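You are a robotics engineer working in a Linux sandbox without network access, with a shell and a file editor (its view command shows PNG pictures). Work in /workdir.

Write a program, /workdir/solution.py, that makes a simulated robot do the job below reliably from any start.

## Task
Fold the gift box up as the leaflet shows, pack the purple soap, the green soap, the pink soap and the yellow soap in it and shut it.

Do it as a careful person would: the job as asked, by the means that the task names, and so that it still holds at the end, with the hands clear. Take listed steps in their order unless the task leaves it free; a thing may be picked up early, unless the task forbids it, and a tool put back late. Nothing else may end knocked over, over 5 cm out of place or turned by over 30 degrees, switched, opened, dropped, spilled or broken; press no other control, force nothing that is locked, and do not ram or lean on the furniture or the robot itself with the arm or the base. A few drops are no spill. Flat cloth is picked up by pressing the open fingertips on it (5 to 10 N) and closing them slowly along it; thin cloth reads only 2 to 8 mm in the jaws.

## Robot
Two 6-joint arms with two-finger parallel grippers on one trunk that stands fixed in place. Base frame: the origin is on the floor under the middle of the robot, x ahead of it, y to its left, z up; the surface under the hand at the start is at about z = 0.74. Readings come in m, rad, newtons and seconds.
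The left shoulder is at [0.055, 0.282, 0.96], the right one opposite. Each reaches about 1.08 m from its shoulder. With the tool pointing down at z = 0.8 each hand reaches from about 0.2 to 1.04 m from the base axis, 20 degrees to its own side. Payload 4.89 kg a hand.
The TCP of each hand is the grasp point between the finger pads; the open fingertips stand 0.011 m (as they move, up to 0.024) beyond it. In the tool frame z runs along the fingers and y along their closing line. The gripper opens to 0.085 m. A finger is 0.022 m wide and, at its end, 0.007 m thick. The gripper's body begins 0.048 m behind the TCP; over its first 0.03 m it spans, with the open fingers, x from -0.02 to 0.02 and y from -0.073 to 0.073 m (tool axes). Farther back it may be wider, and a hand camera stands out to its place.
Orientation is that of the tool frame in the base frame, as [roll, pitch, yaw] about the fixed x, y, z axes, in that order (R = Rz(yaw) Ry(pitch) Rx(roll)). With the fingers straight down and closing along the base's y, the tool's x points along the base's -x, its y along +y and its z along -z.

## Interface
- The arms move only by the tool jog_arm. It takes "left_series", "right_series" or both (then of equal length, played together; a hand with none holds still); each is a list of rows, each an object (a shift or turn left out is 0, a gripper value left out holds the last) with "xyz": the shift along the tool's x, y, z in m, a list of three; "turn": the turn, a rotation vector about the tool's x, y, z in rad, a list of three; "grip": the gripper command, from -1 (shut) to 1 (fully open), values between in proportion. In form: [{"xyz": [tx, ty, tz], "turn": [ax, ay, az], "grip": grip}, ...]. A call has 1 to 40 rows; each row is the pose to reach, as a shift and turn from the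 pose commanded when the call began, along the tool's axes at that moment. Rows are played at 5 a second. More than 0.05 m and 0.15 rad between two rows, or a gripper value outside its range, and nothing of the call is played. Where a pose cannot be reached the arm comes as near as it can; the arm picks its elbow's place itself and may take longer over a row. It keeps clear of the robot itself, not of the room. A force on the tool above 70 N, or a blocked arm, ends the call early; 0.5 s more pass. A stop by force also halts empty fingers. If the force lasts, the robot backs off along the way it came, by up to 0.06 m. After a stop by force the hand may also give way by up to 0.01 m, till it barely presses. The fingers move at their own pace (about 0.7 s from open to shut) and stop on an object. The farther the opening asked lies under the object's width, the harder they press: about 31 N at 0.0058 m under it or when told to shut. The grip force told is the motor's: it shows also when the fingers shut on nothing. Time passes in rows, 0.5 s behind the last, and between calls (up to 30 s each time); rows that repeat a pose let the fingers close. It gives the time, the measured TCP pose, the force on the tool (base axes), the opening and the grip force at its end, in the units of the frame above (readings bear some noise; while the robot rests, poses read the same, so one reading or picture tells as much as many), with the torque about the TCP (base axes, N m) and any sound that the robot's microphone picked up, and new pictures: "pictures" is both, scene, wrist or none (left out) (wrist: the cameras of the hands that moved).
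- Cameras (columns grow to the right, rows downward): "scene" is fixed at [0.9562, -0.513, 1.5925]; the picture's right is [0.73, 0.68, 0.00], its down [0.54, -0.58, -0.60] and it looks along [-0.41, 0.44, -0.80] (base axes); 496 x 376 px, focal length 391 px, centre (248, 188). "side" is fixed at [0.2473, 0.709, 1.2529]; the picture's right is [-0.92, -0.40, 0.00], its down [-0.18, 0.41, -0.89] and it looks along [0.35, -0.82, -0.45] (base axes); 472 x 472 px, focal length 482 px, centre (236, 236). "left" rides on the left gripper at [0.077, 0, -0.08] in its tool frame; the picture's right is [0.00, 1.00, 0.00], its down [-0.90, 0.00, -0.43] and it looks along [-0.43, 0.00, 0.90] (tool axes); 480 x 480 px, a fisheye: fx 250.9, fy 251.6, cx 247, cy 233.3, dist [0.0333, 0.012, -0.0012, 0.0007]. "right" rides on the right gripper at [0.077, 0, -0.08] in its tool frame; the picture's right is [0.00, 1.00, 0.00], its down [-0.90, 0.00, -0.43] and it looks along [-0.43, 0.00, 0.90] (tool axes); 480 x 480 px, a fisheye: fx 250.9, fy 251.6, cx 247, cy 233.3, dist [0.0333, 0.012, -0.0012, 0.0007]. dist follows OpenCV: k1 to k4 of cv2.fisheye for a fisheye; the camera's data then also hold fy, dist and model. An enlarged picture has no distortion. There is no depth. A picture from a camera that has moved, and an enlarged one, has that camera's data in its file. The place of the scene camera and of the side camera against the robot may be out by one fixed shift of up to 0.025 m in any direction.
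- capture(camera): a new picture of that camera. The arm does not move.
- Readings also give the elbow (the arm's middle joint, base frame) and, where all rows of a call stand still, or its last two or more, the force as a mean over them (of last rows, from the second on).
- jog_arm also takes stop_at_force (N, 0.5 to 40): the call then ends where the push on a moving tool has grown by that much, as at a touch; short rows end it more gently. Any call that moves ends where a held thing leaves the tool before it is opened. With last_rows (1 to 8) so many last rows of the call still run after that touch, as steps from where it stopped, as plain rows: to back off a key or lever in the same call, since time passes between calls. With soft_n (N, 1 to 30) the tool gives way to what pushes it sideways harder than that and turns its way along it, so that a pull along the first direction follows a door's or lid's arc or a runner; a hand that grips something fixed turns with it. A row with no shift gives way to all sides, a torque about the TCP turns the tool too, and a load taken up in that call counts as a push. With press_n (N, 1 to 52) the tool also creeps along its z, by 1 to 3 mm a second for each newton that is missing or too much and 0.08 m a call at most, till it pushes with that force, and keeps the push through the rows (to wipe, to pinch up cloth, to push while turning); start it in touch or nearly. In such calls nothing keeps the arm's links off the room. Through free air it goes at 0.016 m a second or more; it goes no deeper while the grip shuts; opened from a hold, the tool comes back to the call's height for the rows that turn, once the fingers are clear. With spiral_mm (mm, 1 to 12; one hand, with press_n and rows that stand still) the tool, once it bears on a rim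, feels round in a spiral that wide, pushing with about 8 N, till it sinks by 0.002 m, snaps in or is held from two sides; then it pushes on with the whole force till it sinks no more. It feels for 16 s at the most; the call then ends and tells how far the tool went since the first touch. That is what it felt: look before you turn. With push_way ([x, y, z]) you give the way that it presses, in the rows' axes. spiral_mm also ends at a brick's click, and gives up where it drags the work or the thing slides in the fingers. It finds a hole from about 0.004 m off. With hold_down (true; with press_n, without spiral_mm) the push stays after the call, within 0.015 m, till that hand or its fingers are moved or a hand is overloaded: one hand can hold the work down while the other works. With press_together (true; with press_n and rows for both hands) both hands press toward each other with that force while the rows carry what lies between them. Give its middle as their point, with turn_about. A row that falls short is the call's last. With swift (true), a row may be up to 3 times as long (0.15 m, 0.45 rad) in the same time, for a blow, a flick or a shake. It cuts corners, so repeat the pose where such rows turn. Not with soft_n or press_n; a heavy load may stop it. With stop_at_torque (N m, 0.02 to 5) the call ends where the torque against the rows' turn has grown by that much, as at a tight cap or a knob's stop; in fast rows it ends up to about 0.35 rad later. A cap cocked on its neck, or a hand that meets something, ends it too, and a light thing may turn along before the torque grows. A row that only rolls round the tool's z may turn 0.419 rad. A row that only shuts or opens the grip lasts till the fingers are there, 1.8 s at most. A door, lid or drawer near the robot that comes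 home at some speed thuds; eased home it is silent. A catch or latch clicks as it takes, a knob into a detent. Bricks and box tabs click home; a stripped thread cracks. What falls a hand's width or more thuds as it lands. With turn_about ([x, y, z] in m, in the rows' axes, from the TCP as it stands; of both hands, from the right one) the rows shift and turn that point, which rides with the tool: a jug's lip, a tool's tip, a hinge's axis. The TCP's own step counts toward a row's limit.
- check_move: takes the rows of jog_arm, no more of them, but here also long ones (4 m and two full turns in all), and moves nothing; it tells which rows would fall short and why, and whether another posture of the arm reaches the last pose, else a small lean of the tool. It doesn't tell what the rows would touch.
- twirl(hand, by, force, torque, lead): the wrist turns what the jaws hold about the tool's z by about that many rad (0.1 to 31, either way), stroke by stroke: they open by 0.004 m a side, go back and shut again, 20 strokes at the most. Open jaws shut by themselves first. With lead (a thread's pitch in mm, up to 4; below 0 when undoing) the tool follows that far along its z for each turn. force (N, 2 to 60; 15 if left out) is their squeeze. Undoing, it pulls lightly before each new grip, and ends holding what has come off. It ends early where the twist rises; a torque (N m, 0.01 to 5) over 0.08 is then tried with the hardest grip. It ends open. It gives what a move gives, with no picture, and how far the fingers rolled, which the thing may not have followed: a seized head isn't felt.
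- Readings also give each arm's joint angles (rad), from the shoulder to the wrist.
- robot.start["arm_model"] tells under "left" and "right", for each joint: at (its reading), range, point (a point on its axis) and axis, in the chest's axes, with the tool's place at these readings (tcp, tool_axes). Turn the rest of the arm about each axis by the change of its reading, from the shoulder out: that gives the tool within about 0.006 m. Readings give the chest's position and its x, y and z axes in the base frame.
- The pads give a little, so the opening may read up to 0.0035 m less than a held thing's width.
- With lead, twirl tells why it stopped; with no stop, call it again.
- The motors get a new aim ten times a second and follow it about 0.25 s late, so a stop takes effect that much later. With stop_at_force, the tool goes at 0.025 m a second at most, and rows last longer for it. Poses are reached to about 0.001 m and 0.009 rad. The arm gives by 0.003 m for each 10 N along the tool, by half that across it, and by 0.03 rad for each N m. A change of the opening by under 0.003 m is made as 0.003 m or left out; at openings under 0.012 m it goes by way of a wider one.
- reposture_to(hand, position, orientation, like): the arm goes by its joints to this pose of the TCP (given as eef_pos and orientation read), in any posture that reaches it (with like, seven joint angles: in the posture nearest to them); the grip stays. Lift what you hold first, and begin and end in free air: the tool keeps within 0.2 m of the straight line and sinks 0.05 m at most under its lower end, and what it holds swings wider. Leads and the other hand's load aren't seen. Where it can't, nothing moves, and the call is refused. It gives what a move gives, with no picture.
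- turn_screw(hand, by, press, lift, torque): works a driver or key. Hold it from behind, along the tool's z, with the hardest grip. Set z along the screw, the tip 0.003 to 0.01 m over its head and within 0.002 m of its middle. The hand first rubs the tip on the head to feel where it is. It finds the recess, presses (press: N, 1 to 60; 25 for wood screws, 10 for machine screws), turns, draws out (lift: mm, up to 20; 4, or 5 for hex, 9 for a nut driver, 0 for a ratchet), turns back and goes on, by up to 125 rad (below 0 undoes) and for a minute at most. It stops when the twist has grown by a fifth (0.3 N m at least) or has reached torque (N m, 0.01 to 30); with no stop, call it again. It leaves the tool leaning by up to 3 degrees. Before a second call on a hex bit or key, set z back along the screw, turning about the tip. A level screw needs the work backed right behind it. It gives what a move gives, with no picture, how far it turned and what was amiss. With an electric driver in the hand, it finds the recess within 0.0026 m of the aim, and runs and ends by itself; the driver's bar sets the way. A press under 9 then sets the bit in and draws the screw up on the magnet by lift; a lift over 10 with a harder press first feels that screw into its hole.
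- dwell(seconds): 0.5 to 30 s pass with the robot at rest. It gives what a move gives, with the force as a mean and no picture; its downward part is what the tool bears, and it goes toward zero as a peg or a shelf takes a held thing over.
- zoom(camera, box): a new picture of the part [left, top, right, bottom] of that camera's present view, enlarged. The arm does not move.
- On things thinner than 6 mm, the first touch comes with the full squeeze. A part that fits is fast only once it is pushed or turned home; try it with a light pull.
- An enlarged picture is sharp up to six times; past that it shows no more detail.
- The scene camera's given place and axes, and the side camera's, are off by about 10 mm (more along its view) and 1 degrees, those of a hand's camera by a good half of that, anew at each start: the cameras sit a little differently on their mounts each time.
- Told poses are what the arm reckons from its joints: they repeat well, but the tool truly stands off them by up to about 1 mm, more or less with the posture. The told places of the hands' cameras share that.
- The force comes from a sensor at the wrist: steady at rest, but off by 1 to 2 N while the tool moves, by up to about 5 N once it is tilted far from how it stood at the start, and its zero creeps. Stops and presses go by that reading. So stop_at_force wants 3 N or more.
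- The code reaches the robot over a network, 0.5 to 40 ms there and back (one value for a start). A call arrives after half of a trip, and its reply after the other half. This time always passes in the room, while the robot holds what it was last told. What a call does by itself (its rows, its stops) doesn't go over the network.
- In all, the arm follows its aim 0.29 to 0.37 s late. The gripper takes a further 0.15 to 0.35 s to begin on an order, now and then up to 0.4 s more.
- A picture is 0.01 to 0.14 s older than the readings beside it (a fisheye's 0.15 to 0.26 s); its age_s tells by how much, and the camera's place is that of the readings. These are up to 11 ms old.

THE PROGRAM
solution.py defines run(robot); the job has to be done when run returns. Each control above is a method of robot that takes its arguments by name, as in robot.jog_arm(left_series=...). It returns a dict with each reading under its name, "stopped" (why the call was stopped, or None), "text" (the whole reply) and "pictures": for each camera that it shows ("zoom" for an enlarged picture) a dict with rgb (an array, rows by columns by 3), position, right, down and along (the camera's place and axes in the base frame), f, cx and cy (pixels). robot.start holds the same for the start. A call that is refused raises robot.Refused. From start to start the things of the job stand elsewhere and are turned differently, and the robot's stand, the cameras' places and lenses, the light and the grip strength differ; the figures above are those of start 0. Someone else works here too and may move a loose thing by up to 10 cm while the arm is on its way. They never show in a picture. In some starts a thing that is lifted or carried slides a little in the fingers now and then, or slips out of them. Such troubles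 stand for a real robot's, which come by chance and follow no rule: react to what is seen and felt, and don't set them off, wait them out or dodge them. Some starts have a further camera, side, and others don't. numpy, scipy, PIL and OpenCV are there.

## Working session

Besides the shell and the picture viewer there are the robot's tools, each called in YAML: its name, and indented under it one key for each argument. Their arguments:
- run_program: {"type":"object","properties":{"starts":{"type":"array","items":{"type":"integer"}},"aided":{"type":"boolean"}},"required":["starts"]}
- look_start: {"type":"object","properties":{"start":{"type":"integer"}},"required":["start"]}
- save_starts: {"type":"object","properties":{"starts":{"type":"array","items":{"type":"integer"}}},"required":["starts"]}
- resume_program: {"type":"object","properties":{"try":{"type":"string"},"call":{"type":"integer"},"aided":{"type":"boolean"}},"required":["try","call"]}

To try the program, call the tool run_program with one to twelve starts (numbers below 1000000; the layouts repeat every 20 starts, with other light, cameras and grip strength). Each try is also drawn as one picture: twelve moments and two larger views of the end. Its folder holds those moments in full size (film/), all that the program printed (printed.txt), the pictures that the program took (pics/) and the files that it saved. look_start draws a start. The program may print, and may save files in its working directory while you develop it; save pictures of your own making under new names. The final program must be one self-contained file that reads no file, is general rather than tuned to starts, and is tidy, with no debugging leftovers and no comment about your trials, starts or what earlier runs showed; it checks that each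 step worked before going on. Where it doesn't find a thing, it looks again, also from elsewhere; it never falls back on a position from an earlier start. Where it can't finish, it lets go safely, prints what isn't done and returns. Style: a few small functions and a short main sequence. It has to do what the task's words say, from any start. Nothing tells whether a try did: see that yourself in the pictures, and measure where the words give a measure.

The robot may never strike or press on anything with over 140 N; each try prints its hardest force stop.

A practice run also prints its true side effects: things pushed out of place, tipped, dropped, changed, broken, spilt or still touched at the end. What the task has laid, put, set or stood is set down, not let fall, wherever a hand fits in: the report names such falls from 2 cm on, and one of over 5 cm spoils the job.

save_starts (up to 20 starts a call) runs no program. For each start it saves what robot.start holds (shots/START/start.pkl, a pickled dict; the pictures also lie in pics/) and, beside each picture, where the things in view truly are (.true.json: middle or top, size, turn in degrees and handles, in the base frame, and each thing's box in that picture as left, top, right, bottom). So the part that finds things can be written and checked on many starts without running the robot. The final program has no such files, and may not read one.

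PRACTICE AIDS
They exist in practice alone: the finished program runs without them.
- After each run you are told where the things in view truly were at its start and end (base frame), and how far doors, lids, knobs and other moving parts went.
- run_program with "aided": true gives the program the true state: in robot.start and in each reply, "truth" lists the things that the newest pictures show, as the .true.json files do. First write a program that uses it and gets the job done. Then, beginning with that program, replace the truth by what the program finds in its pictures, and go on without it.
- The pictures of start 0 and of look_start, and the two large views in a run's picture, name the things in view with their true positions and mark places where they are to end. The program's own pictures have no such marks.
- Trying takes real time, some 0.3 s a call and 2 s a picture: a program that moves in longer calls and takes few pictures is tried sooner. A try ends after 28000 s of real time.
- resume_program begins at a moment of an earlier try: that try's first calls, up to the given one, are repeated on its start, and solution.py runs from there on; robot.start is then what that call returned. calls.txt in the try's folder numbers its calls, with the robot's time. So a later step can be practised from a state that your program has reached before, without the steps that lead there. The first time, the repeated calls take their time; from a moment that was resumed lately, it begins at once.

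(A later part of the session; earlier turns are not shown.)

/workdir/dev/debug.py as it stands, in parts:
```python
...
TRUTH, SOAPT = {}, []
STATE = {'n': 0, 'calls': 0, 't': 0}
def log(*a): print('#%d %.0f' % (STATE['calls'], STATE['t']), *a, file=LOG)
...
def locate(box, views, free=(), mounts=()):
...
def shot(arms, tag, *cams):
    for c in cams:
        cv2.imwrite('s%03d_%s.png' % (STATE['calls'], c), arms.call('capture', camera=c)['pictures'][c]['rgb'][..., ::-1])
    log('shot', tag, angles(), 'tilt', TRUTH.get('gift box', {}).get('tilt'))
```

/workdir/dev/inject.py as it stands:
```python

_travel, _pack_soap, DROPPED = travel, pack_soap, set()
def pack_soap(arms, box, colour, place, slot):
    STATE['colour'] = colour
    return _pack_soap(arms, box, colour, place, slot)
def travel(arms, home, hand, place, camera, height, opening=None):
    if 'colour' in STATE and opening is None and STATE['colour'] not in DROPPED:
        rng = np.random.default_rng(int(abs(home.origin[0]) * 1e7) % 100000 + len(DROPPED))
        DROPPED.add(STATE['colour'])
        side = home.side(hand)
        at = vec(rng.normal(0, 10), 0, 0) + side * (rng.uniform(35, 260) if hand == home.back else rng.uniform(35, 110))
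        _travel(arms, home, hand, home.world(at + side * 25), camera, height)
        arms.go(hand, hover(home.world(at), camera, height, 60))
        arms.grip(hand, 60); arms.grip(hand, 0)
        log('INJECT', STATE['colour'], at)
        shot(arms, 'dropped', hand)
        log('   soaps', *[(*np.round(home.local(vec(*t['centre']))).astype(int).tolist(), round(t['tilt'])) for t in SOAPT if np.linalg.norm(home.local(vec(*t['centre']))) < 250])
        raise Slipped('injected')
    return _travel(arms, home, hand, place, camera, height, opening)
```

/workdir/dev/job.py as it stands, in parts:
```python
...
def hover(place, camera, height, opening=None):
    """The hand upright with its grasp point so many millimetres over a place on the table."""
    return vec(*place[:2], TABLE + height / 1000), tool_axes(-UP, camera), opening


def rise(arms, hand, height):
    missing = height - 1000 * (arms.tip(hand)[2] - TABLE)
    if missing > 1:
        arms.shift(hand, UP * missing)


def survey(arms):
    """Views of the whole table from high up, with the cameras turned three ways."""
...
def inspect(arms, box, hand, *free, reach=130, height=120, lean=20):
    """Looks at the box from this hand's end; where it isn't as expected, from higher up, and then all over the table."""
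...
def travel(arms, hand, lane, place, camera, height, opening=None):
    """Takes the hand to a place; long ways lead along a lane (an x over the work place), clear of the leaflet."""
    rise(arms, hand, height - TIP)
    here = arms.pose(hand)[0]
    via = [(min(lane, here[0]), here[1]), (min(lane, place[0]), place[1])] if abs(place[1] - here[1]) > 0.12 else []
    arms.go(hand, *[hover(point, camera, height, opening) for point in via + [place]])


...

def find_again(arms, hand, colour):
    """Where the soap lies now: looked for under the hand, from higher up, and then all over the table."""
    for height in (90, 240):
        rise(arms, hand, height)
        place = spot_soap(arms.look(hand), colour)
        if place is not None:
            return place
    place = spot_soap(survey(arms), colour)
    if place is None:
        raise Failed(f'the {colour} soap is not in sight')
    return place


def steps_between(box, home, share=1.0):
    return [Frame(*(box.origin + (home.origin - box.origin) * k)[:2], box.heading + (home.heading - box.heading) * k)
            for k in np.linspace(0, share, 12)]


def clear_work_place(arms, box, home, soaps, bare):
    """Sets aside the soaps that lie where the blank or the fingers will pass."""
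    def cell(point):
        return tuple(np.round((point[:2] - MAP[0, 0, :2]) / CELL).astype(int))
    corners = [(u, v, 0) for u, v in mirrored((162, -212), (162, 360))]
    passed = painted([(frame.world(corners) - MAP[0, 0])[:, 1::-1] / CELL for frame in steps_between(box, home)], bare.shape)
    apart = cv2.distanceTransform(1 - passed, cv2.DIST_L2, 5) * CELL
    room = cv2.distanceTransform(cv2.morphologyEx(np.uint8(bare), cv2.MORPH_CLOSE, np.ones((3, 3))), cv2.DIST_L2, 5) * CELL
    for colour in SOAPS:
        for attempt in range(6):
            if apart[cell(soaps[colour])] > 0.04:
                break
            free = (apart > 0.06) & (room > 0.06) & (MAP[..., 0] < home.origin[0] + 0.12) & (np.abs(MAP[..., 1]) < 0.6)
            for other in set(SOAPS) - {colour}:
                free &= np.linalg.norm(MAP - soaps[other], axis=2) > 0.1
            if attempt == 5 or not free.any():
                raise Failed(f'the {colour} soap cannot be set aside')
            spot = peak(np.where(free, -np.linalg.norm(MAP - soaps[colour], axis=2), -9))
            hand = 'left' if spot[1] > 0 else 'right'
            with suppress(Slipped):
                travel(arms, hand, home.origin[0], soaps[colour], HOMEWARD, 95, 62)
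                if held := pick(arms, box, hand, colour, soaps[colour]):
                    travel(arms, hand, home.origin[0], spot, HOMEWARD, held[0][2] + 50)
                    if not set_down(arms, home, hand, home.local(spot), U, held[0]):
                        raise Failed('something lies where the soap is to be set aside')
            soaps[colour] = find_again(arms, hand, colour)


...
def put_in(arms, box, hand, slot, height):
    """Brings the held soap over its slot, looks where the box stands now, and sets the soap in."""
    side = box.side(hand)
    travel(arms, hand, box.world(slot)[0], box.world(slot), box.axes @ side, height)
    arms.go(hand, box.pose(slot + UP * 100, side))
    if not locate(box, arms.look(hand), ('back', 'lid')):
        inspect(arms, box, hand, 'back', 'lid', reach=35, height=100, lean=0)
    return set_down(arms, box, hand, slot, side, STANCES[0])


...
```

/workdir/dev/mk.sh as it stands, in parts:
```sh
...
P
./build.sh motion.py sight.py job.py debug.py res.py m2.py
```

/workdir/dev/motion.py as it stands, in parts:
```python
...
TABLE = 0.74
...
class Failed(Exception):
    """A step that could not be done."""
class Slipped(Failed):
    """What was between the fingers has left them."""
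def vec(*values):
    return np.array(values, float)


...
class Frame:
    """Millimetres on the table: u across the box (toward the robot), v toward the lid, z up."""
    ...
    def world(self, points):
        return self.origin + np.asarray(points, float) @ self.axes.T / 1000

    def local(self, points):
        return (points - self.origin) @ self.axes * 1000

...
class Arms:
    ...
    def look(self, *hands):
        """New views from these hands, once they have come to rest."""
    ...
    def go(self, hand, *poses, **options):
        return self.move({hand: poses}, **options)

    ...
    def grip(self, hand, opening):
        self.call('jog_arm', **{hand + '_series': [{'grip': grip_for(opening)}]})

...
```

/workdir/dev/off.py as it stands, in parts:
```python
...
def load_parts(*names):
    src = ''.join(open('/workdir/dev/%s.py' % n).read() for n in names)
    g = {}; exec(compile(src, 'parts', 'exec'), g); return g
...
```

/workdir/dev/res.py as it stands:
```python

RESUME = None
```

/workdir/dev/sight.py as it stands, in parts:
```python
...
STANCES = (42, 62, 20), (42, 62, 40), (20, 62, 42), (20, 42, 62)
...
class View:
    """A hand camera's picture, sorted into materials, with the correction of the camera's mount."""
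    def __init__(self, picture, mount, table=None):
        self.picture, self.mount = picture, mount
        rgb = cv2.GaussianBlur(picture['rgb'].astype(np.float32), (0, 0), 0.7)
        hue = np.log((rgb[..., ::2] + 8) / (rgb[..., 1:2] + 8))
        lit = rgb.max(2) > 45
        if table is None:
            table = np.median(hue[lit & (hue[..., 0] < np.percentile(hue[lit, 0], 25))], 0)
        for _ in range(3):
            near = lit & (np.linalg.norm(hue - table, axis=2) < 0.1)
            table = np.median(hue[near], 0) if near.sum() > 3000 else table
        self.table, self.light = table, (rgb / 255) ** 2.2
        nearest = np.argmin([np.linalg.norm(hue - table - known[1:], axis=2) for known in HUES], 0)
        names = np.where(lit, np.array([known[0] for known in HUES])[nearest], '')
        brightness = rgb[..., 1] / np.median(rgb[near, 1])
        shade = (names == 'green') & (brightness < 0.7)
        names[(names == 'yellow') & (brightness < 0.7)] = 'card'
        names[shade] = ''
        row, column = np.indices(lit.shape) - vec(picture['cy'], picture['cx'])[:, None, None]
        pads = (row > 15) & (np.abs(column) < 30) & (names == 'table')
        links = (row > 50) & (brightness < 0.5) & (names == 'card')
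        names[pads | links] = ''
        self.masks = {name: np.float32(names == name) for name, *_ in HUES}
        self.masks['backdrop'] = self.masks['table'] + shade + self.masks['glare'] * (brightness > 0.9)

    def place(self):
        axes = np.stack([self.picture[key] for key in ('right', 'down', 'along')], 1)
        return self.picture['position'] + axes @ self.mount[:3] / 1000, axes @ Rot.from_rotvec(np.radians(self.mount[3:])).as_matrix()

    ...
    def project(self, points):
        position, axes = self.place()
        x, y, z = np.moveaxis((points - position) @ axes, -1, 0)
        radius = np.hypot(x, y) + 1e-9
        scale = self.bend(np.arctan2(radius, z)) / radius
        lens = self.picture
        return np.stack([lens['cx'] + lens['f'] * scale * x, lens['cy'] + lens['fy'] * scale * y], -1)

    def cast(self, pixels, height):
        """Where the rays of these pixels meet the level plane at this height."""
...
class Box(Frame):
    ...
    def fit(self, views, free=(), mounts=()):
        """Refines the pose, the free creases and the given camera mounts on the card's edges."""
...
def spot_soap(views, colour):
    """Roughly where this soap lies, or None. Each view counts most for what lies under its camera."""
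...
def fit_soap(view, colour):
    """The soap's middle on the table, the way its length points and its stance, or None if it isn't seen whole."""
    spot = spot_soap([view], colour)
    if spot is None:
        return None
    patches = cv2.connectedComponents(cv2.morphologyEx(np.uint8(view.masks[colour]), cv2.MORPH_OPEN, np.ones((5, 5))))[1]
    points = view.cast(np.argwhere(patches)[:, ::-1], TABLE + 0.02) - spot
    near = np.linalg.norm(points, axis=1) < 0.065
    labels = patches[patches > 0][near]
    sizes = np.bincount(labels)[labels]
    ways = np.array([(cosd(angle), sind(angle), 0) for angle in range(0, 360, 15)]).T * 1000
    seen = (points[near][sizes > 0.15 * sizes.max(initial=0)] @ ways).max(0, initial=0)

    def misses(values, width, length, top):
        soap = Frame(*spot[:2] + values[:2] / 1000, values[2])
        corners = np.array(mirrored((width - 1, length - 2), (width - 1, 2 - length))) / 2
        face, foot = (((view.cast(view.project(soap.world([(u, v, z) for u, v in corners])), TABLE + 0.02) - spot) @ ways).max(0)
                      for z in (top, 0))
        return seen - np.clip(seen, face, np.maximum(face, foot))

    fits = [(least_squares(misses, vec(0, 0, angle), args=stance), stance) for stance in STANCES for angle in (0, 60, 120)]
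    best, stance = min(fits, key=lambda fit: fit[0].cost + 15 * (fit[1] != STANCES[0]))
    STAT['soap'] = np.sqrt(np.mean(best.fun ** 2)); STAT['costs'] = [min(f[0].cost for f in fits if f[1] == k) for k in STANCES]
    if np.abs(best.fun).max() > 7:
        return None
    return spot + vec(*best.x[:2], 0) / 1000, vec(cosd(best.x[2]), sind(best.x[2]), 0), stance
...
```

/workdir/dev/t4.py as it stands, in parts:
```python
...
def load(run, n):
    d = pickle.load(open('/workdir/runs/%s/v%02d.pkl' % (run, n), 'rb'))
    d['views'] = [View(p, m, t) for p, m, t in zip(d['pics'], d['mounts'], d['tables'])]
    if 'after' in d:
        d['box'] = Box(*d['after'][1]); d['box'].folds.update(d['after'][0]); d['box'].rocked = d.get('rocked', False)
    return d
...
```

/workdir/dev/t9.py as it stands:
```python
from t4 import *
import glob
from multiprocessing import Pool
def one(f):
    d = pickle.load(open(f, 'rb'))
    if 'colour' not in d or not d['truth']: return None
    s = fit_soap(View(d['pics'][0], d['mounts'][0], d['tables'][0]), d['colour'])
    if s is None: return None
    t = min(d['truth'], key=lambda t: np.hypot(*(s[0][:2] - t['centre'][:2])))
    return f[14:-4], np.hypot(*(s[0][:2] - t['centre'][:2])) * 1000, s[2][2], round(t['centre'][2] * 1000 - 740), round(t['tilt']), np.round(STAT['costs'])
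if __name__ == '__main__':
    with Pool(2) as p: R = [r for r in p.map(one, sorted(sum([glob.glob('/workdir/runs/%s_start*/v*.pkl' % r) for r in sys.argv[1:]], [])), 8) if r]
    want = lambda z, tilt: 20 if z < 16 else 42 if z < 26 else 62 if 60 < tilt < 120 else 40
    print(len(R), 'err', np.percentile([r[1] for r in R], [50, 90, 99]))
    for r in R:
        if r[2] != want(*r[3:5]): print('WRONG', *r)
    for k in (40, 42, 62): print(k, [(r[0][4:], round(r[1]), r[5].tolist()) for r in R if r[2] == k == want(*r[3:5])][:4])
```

View /workdir/dev/t.png

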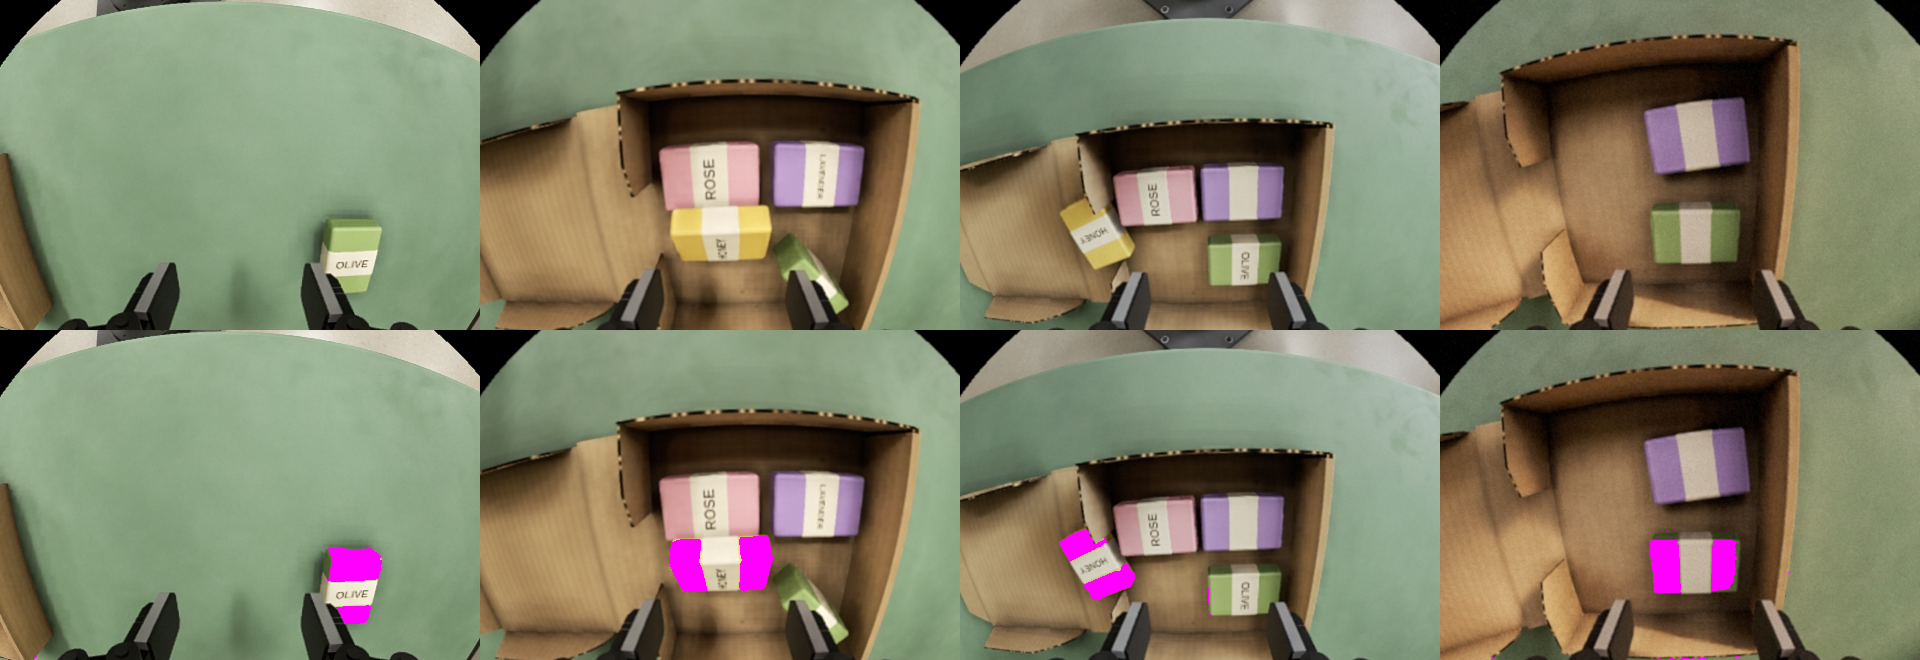

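```bash
cd /workdir/dev; cat > t19.py <<'P'
from t4 import *
import glob
from multiprocessing import Pool
def feats(v):
    rgb = cv2.GaussianBlur(v.picture['rgb'].astype(np.float32), (0, 0), 0.7)
    hue = np.log((rgb[..., ::2] + 8) / (rgb[..., 1:2] + 8)) - v.table
    near = (rgb.max(2) > 45) & (np.linalg.norm(hue, axis=2) < 0.1)
    return np.dstack([hue, rgb[..., 1] / np.median(rgb[near, 1])])
def one(f):
    d = pickle.load(open(f, 'rb'))
    v = View(d['pics'][0], d['mounts'][0], d['tables'][0]); F = feats(v)
    out = {}
    if d.get('colour') == 'green' and d['truth']:
        spot = spot_soap([v], 'green')
        if spot is None: return out
        t = min(d['truth'], key=lambda t: np.hypot(*(spot[:2] - t['centre'][:2])))
        if abs(t['centre'][2] - 0.7516) < 0.0008 and t['tilt'] % 180 < 2:
            s = Frame(*t['centre'][:2], t['yaw'])
            P = np.int32(v.project(s.world([(u, w, 21.6) for u in range(-16, 17, 2) for w in (-26, -22, -18, 18, 22, 26)])))
            P = P[(P.min(1) > 0) & (P.max(1) < 479)]
            X = F[P[:, 1], P[:, 0]]
            out['soap'] = X[(X[:, 0] < 0.2) & (X[:, 1] < -0.1)]
    elif 'after' in d and int(f[-6:-4].lstrip('v')) in range(8, 30):
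        shade = (v.masks['backdrop'] - v.masks['table'] - v.masks['glare']) > 0.5
        shade = cv2.morphologyEx(np.uint8(shade), cv2.MORPH_OPEN, np.ones((5, 5))) > 0
        out['shade'] = F[shade][::10]
    return {k: (f.split('/')[3], x) for k, x in out.items()}
if __name__ == '__main__':
    with Pool(2) as p: R = p.map(one, sorted(sum([glob.glob('/workdir/runs/%s_start*/v??.pkl' % r) for r in ('039', '040', '045')], [])), 8)
    for k in ('soap', 'shade'):
        print(k)
        for run in sorted({r[k][0] for r in R if k in r}):
            X = np.vstack([r[k][1] for r in R if k in r and r[k][0] == run])
            if len(X) > 40: print(' ', run, len(X), 'r', np.percentile(X[:, 0], [5, 50, 95]), 'b', np.percentile(X[:, 1], [5, 50, 95]), 'br', np.percentile(X[:, 2], [2, 20, 50, 98]))
P
timeout 570 python3 t19.py
```

```text
soap
  039_start0 102 r [0.04 0.06 0.09] b [-0.27 -0.19 -0.16] br [0.86 1.03 1.19 1.27]
  039_start1 102 r [0.04 0.06 0.07] b [-0.28 -0.2  -0.16] br [0.83 1.07 1.35 1.5 ]
  039_start16 102 r [0.05 0.07 0.08] b [-0.25 -0.21 -0.14] br [1.19 1.29 1.39 1.6 ]
  039_start3 102 r [0.02 0.03 0.05] b [-0.27 -0.22 -0.19] br [0.8  0.92 1.13 1.27]
  039_start5 102 r [0.04 0.06 0.07] b [-0.32 -0.24 -0.2 ] br [0.79 1.01 1.26 1.38]
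  039_start6 102 r [0.03 0.05 0.06] b [-0.27 -0.22 -0.2 ] br [0.78 1.09 1.22 1.28]
  039_start8 102 r [0.02 0.04 0.06] b [-0.28 -0.23 -0.21] br [0.79 0.91 1.22 1.46]
  039_start9 102 r [0.04 0.05 0.06] b [-0.29 -0.24 -0.21] br [0.77 0.93 1.14 1.26]
  040_start10 102 r [0.02 0.06 0.08] b [-0.28 -0.21 -0.18] br [0.72 0.9  1.11 1.18]
  040_start11 102 r [0.02 0.04 0.07] b [-0.28 -0.23 -0.2 ] br [0.71 0.86 1.18 1.38]
  040_start12 102 r [0.03 0.05 0.07] b [-0.27 -0.21 -0.16] br [0.73 0.93 1.16 1.3 ]
  040_start14 102 r [0.05 0.08 0.09] b [-0.27 -0.16 -0.13] br [0.88 1.05 1.24 1.3 ]
  040_start16 102 r [0.05 0.06 0.08] b [-0.25 -0.21 -0.14] br [1.19 1.26 1.36 1.58]
  040_start17 102 r [0.03 0.04 0.05] b [-0.32 -0.27 -0.25] br [0.69 0.81 1.06 1.16]
  040_start18 102 r [0.01 0.03 0.05] b [-0.29 -0.23 -0.19] br [0.76 0.83 1.14 1.3 ]
  040_start19 102 r [0.02 0.05 0.07] b [-0.31 -0.23 -0.17] br [0.75 0.83 1.07 1.2 ]
  040_start7 102 r [0.04 0.05 0.06] b [-0.27 -0.21 -0.17] br [0.79 0.97 1.22 1.33]
  045_start113 912 r [0.02 0.04 0.06] b [-0.29 -0.24 -0.18] br [1.19 1.25 1.32 1.45]
  045_start115 2535 r [0.03 0.06 0.08] b [-0.32 -0.25 -0.2 ] br [0.83 0.99 1.17 1.31]
  045_start124 102 r [0.03 0.05 0.06] b [-0.29 -0.24 -0.2 ] br [0.68 0.81 1.13 1.24]
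  045_start130 102 r [0.02 0.04 0.05] b [-0.33 -0.29 -0.26] br [0.59 0.78 0.99 1.11]
  045_start138 1326 r [-0.04 -0.03 -0.01] b [-0.27 -0.21 -0.17] br [0.64 0.76 0.95 1.11]
shade
  039_start0 234 r [-0.04 -0.02  0.1 ] b [-0.29 -0.14 -0.12] br [0.33 0.37 0.41 0.65]
  039_start1 67 r [-0.02  0.01  0.11] b [-0.18 -0.13 -0.11] br [0.37 0.4  0.44 0.54]
  039_start16 422 r [-0.03 -0.01  0.03] b [-0.17 -0.14 -0.12] br [0.36 0.41 0.46 0.55]
  039_start3 177 r [-0.01  0.02  0.12] b [-0.18 -0.13 -0.11] br [0.34 0.39 0.43 0.53]
  039_start8 48 r [-0.05 -0.    0.04] b [-0.17 -0.14 -0.11] br [0.43 0.46 0.48 0.58]
  039_start9 82 r [-0.02  0.    0.16] b [-0.22 -0.13 -0.11] br [0.32 0.36 0.42 0.5 ]
  040_start10 194 r [-0.07 -0.04  0.1 ] b [-0.24 -0.16 -0.13] br [0.3  0.35 0.39 0.53]
  040_start11 146 r [-0.01  0.01  0.11] b [-0.19 -0.13 -0.11] br [0.35 0.38 0.41 0.55]
  040_start12 206 r [-0.05 -0.02  0.1 ] b [-0.27 -0.16 -0.12] br [0.32 0.37 0.41 0.53]
  040_start13 503 r [-0.04 -0.01  0.09] b [-0.38 -0.16 -0.12] br [0.34 0.44 0.54 0.69]
  040_start14 306 r [-0.04 -0.01  0.13] b [-0.22 -0.14 -0.11] br [0.3  0.36 0.42 0.54]
  040_start15 1163 r [0.01 0.04 0.12] b [-0.2  -0.13 -0.1 ] br [0.39 0.49 0.56 0.68]
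  040_start16 424 r [-0.03 -0.01  0.07] b [-0.19 -0.14 -0.12] br [0.34 0.4  0.45 0.52]
  040_start17 101 r [-0.03  0.01  0.15] b [-0.4  -0.16 -0.12] br [0.31 0.37 0.43 0.69]
  040_start18 107 r [-0.01  0.01  0.17] b [-0.22 -0.14 -0.11] br [0.34 0.38 0.41 0.52]
  040_start19 72 r [-0.02  0.    0.13] b [-0.21 -0.14 -0.11] br [0.3  0.35 0.4  0.56]
  040_start7 124 r [-0.02  0.01  0.08] b [-0.28 -0.13 -0.11] br [0.34 0.36 0.4  0.63]
  045_start113 93 r [-0.03  0.01  0.12] b [-0.43 -0.18 -0.11] br [0.4  0.45 0.51 0.69]
  045_start115 141 r [-0.03  0.    0.13] b [-0.18 -0.13 -0.11] br [0.33 0.37 0.42 0.58]
  045_start122 98 r [-0.03 -0.    0.09] b [-0.38 -0.18 -0.11] br [0.38 0.41 0.54 0.68]
  045_start124 112 r [-0.03 -0.01  0.15] b [-0.21 -0.13 -0.12] br [0.34 0.39 0.45 0.5 ]
  045_start126 90 r [-0.02 -0.    0.16] b [-0.21 -0.13 -0.11] br [0.35 0.4  0.45 0.67]
  045_start130 122 r [-0.04 -0.02  0.15] b [-0.19 -0.14 -0.12] br [0.32 0.36 0.41 0.53]
  045_start138 587 r [0.03 0.07 0.13] b [-0.18 -0.12 -0.1 ] br [0.37 0.51 0.57 0.69]
```

```bash
cd /workdir/dev; python3 - <<'P'
from t4 import *
ims = []
for n in (55, 45, 56):
    d = load('045_start138', n); view = d['views'][0]; colour = 'green'
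    spot = spot_soap([view], colour)
    patches = cv2.connectedComponents(cv2.morphologyEx(np.uint8(view.masks[colour]), cv2.MORPH_OPEN, np.ones((5, 5))))[1]
    for l in range(1, patches.max() + 1):
        p = (view.cast(np.argwhere(patches == l)[:, ::-1], TABLE + 0.02) - spot) * 1000
        print(n, len(p), p.min(0)[:2], p.max(0)[:2])
    print(spot, [(np.round(t['centre'], 3), t['yaw'], t['size']) for t in d['truth']], view.place()[0])
    im = view.picture['rgb'][..., ::-1].copy(); m = im.copy(); m[view.masks[colour] > 0] = (255, 0, 255)
    ims.append(np.vstack([im[:330], m[:330]]))
cv2.imwrite('t.png', np.hstack(ims))
P
```

```text
55 1475 [-18.08 -28.03] [22.54 -7.57]
55 1116 [-18.15  14.41] [20.71 31.13]
[0.67 0.05 0.74] [(array([0.6 , 0.05, 0.75]), 98.0, [0.062, 0.042, 0.02]), (array([0.67, 0.05, 0.75]), -89.0, [0.062, 0.042, 0.02]), (array([ 0.57, -0.39,  0.75]), 0.0, [0.062, 0.042, 0.02]), (array([ 0.68, -0.39,  0.75]), 1.0, [0.062, 0.042, 0.02])] [0.59 0.04 0.92]
45 689 [-18.   18.6] [20.56 34.02]
45 869 [-20.16 -22.79] [23.36 -4.83]
[0.67 0.04 0.74] [(array([0.6 , 0.05, 0.75]), 98.0, [0.062, 0.042, 0.02]), (array([0.67, 0.05, 0.75]), -89.0, [0.062, 0.042, 0.02]), (array([ 0.57, -0.39,  0.75]), 0.0, [0.062, 0.042, 0.02]), (array([ 0.68, -0.39,  0.75]), 1.0, [0.062, 0.042, 0.02])] [0.62 0.14 0.94]
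56 1056 [-17.76  14.47] [16.18 31.79]
56 1127 [-14.95 -26.95] [22.74 -8.18]
[0.67 0.05 0.74] [(array([0.6 , 0.05, 0.75]), 98.0, [0.062, 0.042, 0.02]), (array([0.67, 0.05, 0.75]), -89.0, [0.062, 0.042, 0.02]), (array([ 0.57, -0.39,  0.75]), 0.0, [0.062, 0.042, 0.02]), (array([ 0.68, -0.39,  0.75]), 1.0, [0.062, 0.042, 0.02])] [0.67 0.12 0.92]
```

View /workdir/dev/t.png

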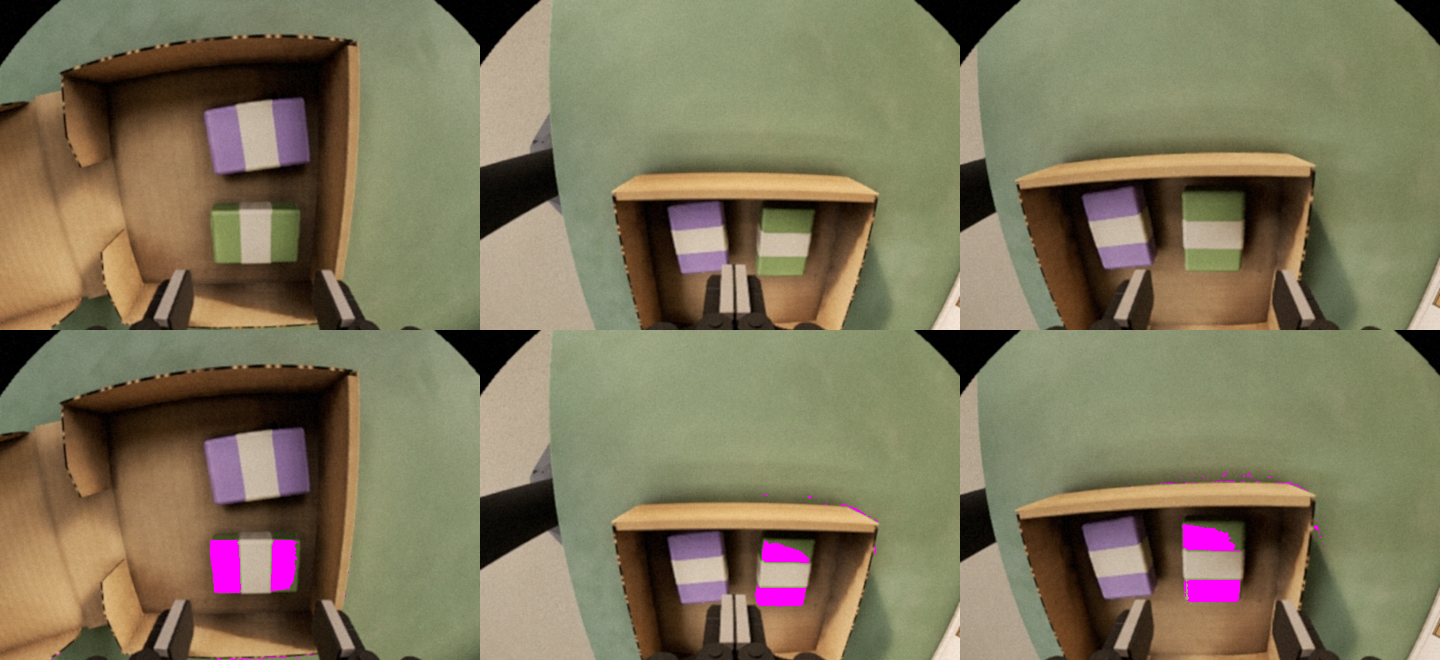

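```bash
cd /workdir/dev; python3 - <<'P'
s = open('sight.py').read()
a = "        shade = (names == 'green') & (brightness < 0.7)\n"
assert a in s
s = s.replace(a, "        shade = (names == 'green') & (brightness + 2 * np.minimum(table[1] - hue[..., 1], 0.28) < 1.03)\n")
a = "key=lambda fit: fit[0].cost + 15 * (fit[1] != STANCES[0]))"
assert a in s
s = s.replace(a, "key=lambda fit: (fit[0].cost + 5) * (1 if fit[1] == STANCES[0] else 3))")
open('sight.py', 'w').write(s)
P
timeout 570 python3 t9.py 039 040 045 | cut -c1-200 | grep -v "start126\|040_start11" | tail -20
```

```text
976 err [1.59 3.18 4.93]
WRONG 039_start0/v43 32.82824317008693 62 10 0 [176. 547.  45.  11.]
WRONG 045_start124/v84 1.6526191918322035 20 23 41 [ 55. 367.  28. 186.]
WRONG 045_start124/v87 2.0376489116946566 20 23 41 [ 56. 370.  30. 189.]
WRONG 045_start124/v90 1.9532191381208672 20 23 41 [ 61. 384.  27. 188.]
WRONG 045_start124/v93 2.340717505845283 20 23 41 [ 62. 381.  28. 190.]
40 []
42 [('start122/v44', 2, [283.0, 676.0, 11.0, 19.0]), ('start122/v45', 2, [314.0, 635.0, 1.0, 27.0]), ('start122/v46', 1, [55.0, 312.0, 1.0, 161.0]), ('start122/v47', 1, [74.0, 285.0, 2.0, 249.0])]
62 [('start124/v42', 5, [815.0, 1826.0, 693.0, 101.0]), ('start124/v43', 3, [407.0, 1164.0, 93.0, 3.0]), ('start124/v44', 2, [451.0, 1240.0, 90.0, 4.0]), ('start124/v46', 1, [665.0, 1485.0, 177.0, 4.0
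```

```bash
cd /workdir/dev; cat > t20.py <<'P'
# false green: how often a view without the green soap near yields a spot; and pack views refitted with back and lid free
from off import *
import glob
from multiprocessing import Pool
np.set_printoptions(suppress=True, precision=1, linewidth=200)
G = load_parts('motion', 'sight', 'job')
def one(f):
    d = pickle.load(open(f, 'rb'))
    if 'after' not in d or len(d['pics']) > 1: return None
    v = G['View'](d['pics'][0], d['mounts'][0], d['tables'][0])
    box = G['Box'](*d['before'][1]); box.folds.update(d['before'][0]); box.rocked = d.get('rocked', False)
    spot = G['spot_soap']([v], 'green')
    false = spot is not None and not box.folds['wing', 1] and abs(box.local(spot)[0]) < 150 and -190 < box.local(spot)[1] < 330
    res = None
    if box.folds['wing', 1] > 60 and not d['free'] and d['before'][1] != d['after'][1]:
        ok = G['locate'](box, [v], ('back', 'lid'))
        old = G['Frame'](*d['after'][1]); T = d['truth']
        res = (ok, *box.local(old.origin)[:2], *-box.local(np.array(T['gift box']['centre']))[:2], box.folds['back'], box.folds['lid'], T['gift box back wall']['now'], T['gift box lid']['now'])
    return f[14:-4], false, res
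if __name__ == '__main__':
    with Pool(2) as p: R = [r for r in p.map(one, sorted(sum([glob.glob('/workdir/runs/%s_start*/v*.pkl' % r) for r in ('039', '040', '045')], [])), 8) if r]
    print('false green', [r[0] for r in R if r[1]])
    A = np.array([r[2] for r in R if r[2]]); print(len(A), 'ok', A[:, 0].mean(), np.percentile(np.abs(A[:, 1:5]), [50, 95, 100], axis=0))
    for r in R:
        if r[2] and (not r[2][0] or max(np.abs(r[2][3:5])) > 3.5 or abs(r[2][5] - r[2][7]) > 9): print(r[0], np.array(r[2]))
P
timeout 570 python3 t20.py | cut -c1-300
```

```text
false green ['045_start138/v30']
51 ok 1.0 [[0.1 0.1 0.8 0.7]
 [0.2 0.8 2.6 1.9]
 [0.5 2.1 2.8 2.1]]
040_start10/v42 [ 1.  -0.1 -0.  -0.1 -0.8 95.   0.  29.4  3.5]
040_start10/v45 [ 1.  -0.  -0.   0.  -0.8 95.   0.  29.4  3.5]
045_start126/v86 [ 1.   0.  -0.   1.5  0.8 30.   0.   3.   2.3]
045_start130/v41 [ 1.   0.   0.   2.4  1.3 95.   0.   1.6  2.8]
045_start130/v53 [ 1.   0.1  0.   2.2  1.  95.   0.   1.6  3. ]
045_start130/v66 [ 1.  -0.3  0.   1.1  0.6 61.8 11.1  0.   2.9]
```

```bash
cd /workdir/dev; python3 - <<'P'
def sub(s, a, b):
    assert s.count(a) == 1, (s.count(a), a)
    return s.replace(a, b)
def cut(s, a, b, new):
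    i, j = s.index(a), s.index(b)
    return s[:i] + new + s[j:]
j = open('job.py').read()
j = sub(j, '''    if not locate(box, arms.look(hand), ('back', 'lid')):
        inspect(arms, box, hand, 'back', 'lid', reach=35, height=100, lean=0)''', '''    if not locate(box, arms.look(hand), ['back']):
        inspect(arms, box, hand, 'back', reach=35, height=100, lean=0)''')
j = cut(j, "def find_again(", "def steps_between", '''def find_again(arms, hand, colour, heights=(90, 240)):
    """Where the soap lies now: looked for under the hand, from higher up, and then all over the table."""
    for height in heights:
        rise(arms, hand, height)
        place = spot_soap(arms.look(hand), colour)
        if place is not None:
            return place
    place = spot_soap(survey(arms), colour)
    if place is None:
        raise Failed(f'the {colour} soap is not in sight')
    return place


''')
j = sub(j, '''            soaps[colour] = find_again(arms, hand, colour)
            spot =''', '''            soaps[colour] = find_again(arms, hand, colour, (90, 240) if placed or attempt % 3 < 2 else ())
            spot =''')
open('job.py', 'w').write(j)
open('inject.py', 'w').write('''
_put_in, _pack_soap, DROPPED = put_in, pack_soap, set()
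def pack_soap(arms, box, hand, colour, place):
    STATE['colour'] = colour
    return _pack_soap(arms, box, hand, colour, place)
def put_in(arms, box, hand, slot, height):
    if STATE['colour'] not in DROPPED:
        rng = np.random.default_rng(int(abs(box.origin[0]) * 1e7) % 100000 + len(DROPPED))
        DROPPED.add(STATE['colour'])
        side = box.side(hand)
        at = vec(slot[0] + rng.normal(0, 4), 0, 0) + side * rng.uniform(slot @ side, 200 if hand == box.back else 110)
        travel(arms, hand, box.world(slot)[0], box.world(at + side * 25), box.axes @ side, height)
        arms.go(hand, hover(box.world(at), box.axes @ side, height, 60))
        arms.grip(hand, 60); arms.grip(hand, 0)
        log('INJECT', STATE['colour'], at)
        shot(arms, 'dropped', hand)
        log('   soaps', *[(*np.round(box.local(vec(*t['centre']))).astype(int).tolist(), round(t['tilt'])) for t in SOAPT if np.linalg.norm(box.local(vec(*t['centre']))) < 250])
        raise Slipped('injected')
    return _put_in(arms, box, hand, slot, height)
''')
P
./mk.sh; ./build.sh motion.py sight.py job.py debug.py inject.py res.py m2.py
```

```text
(no output)
```

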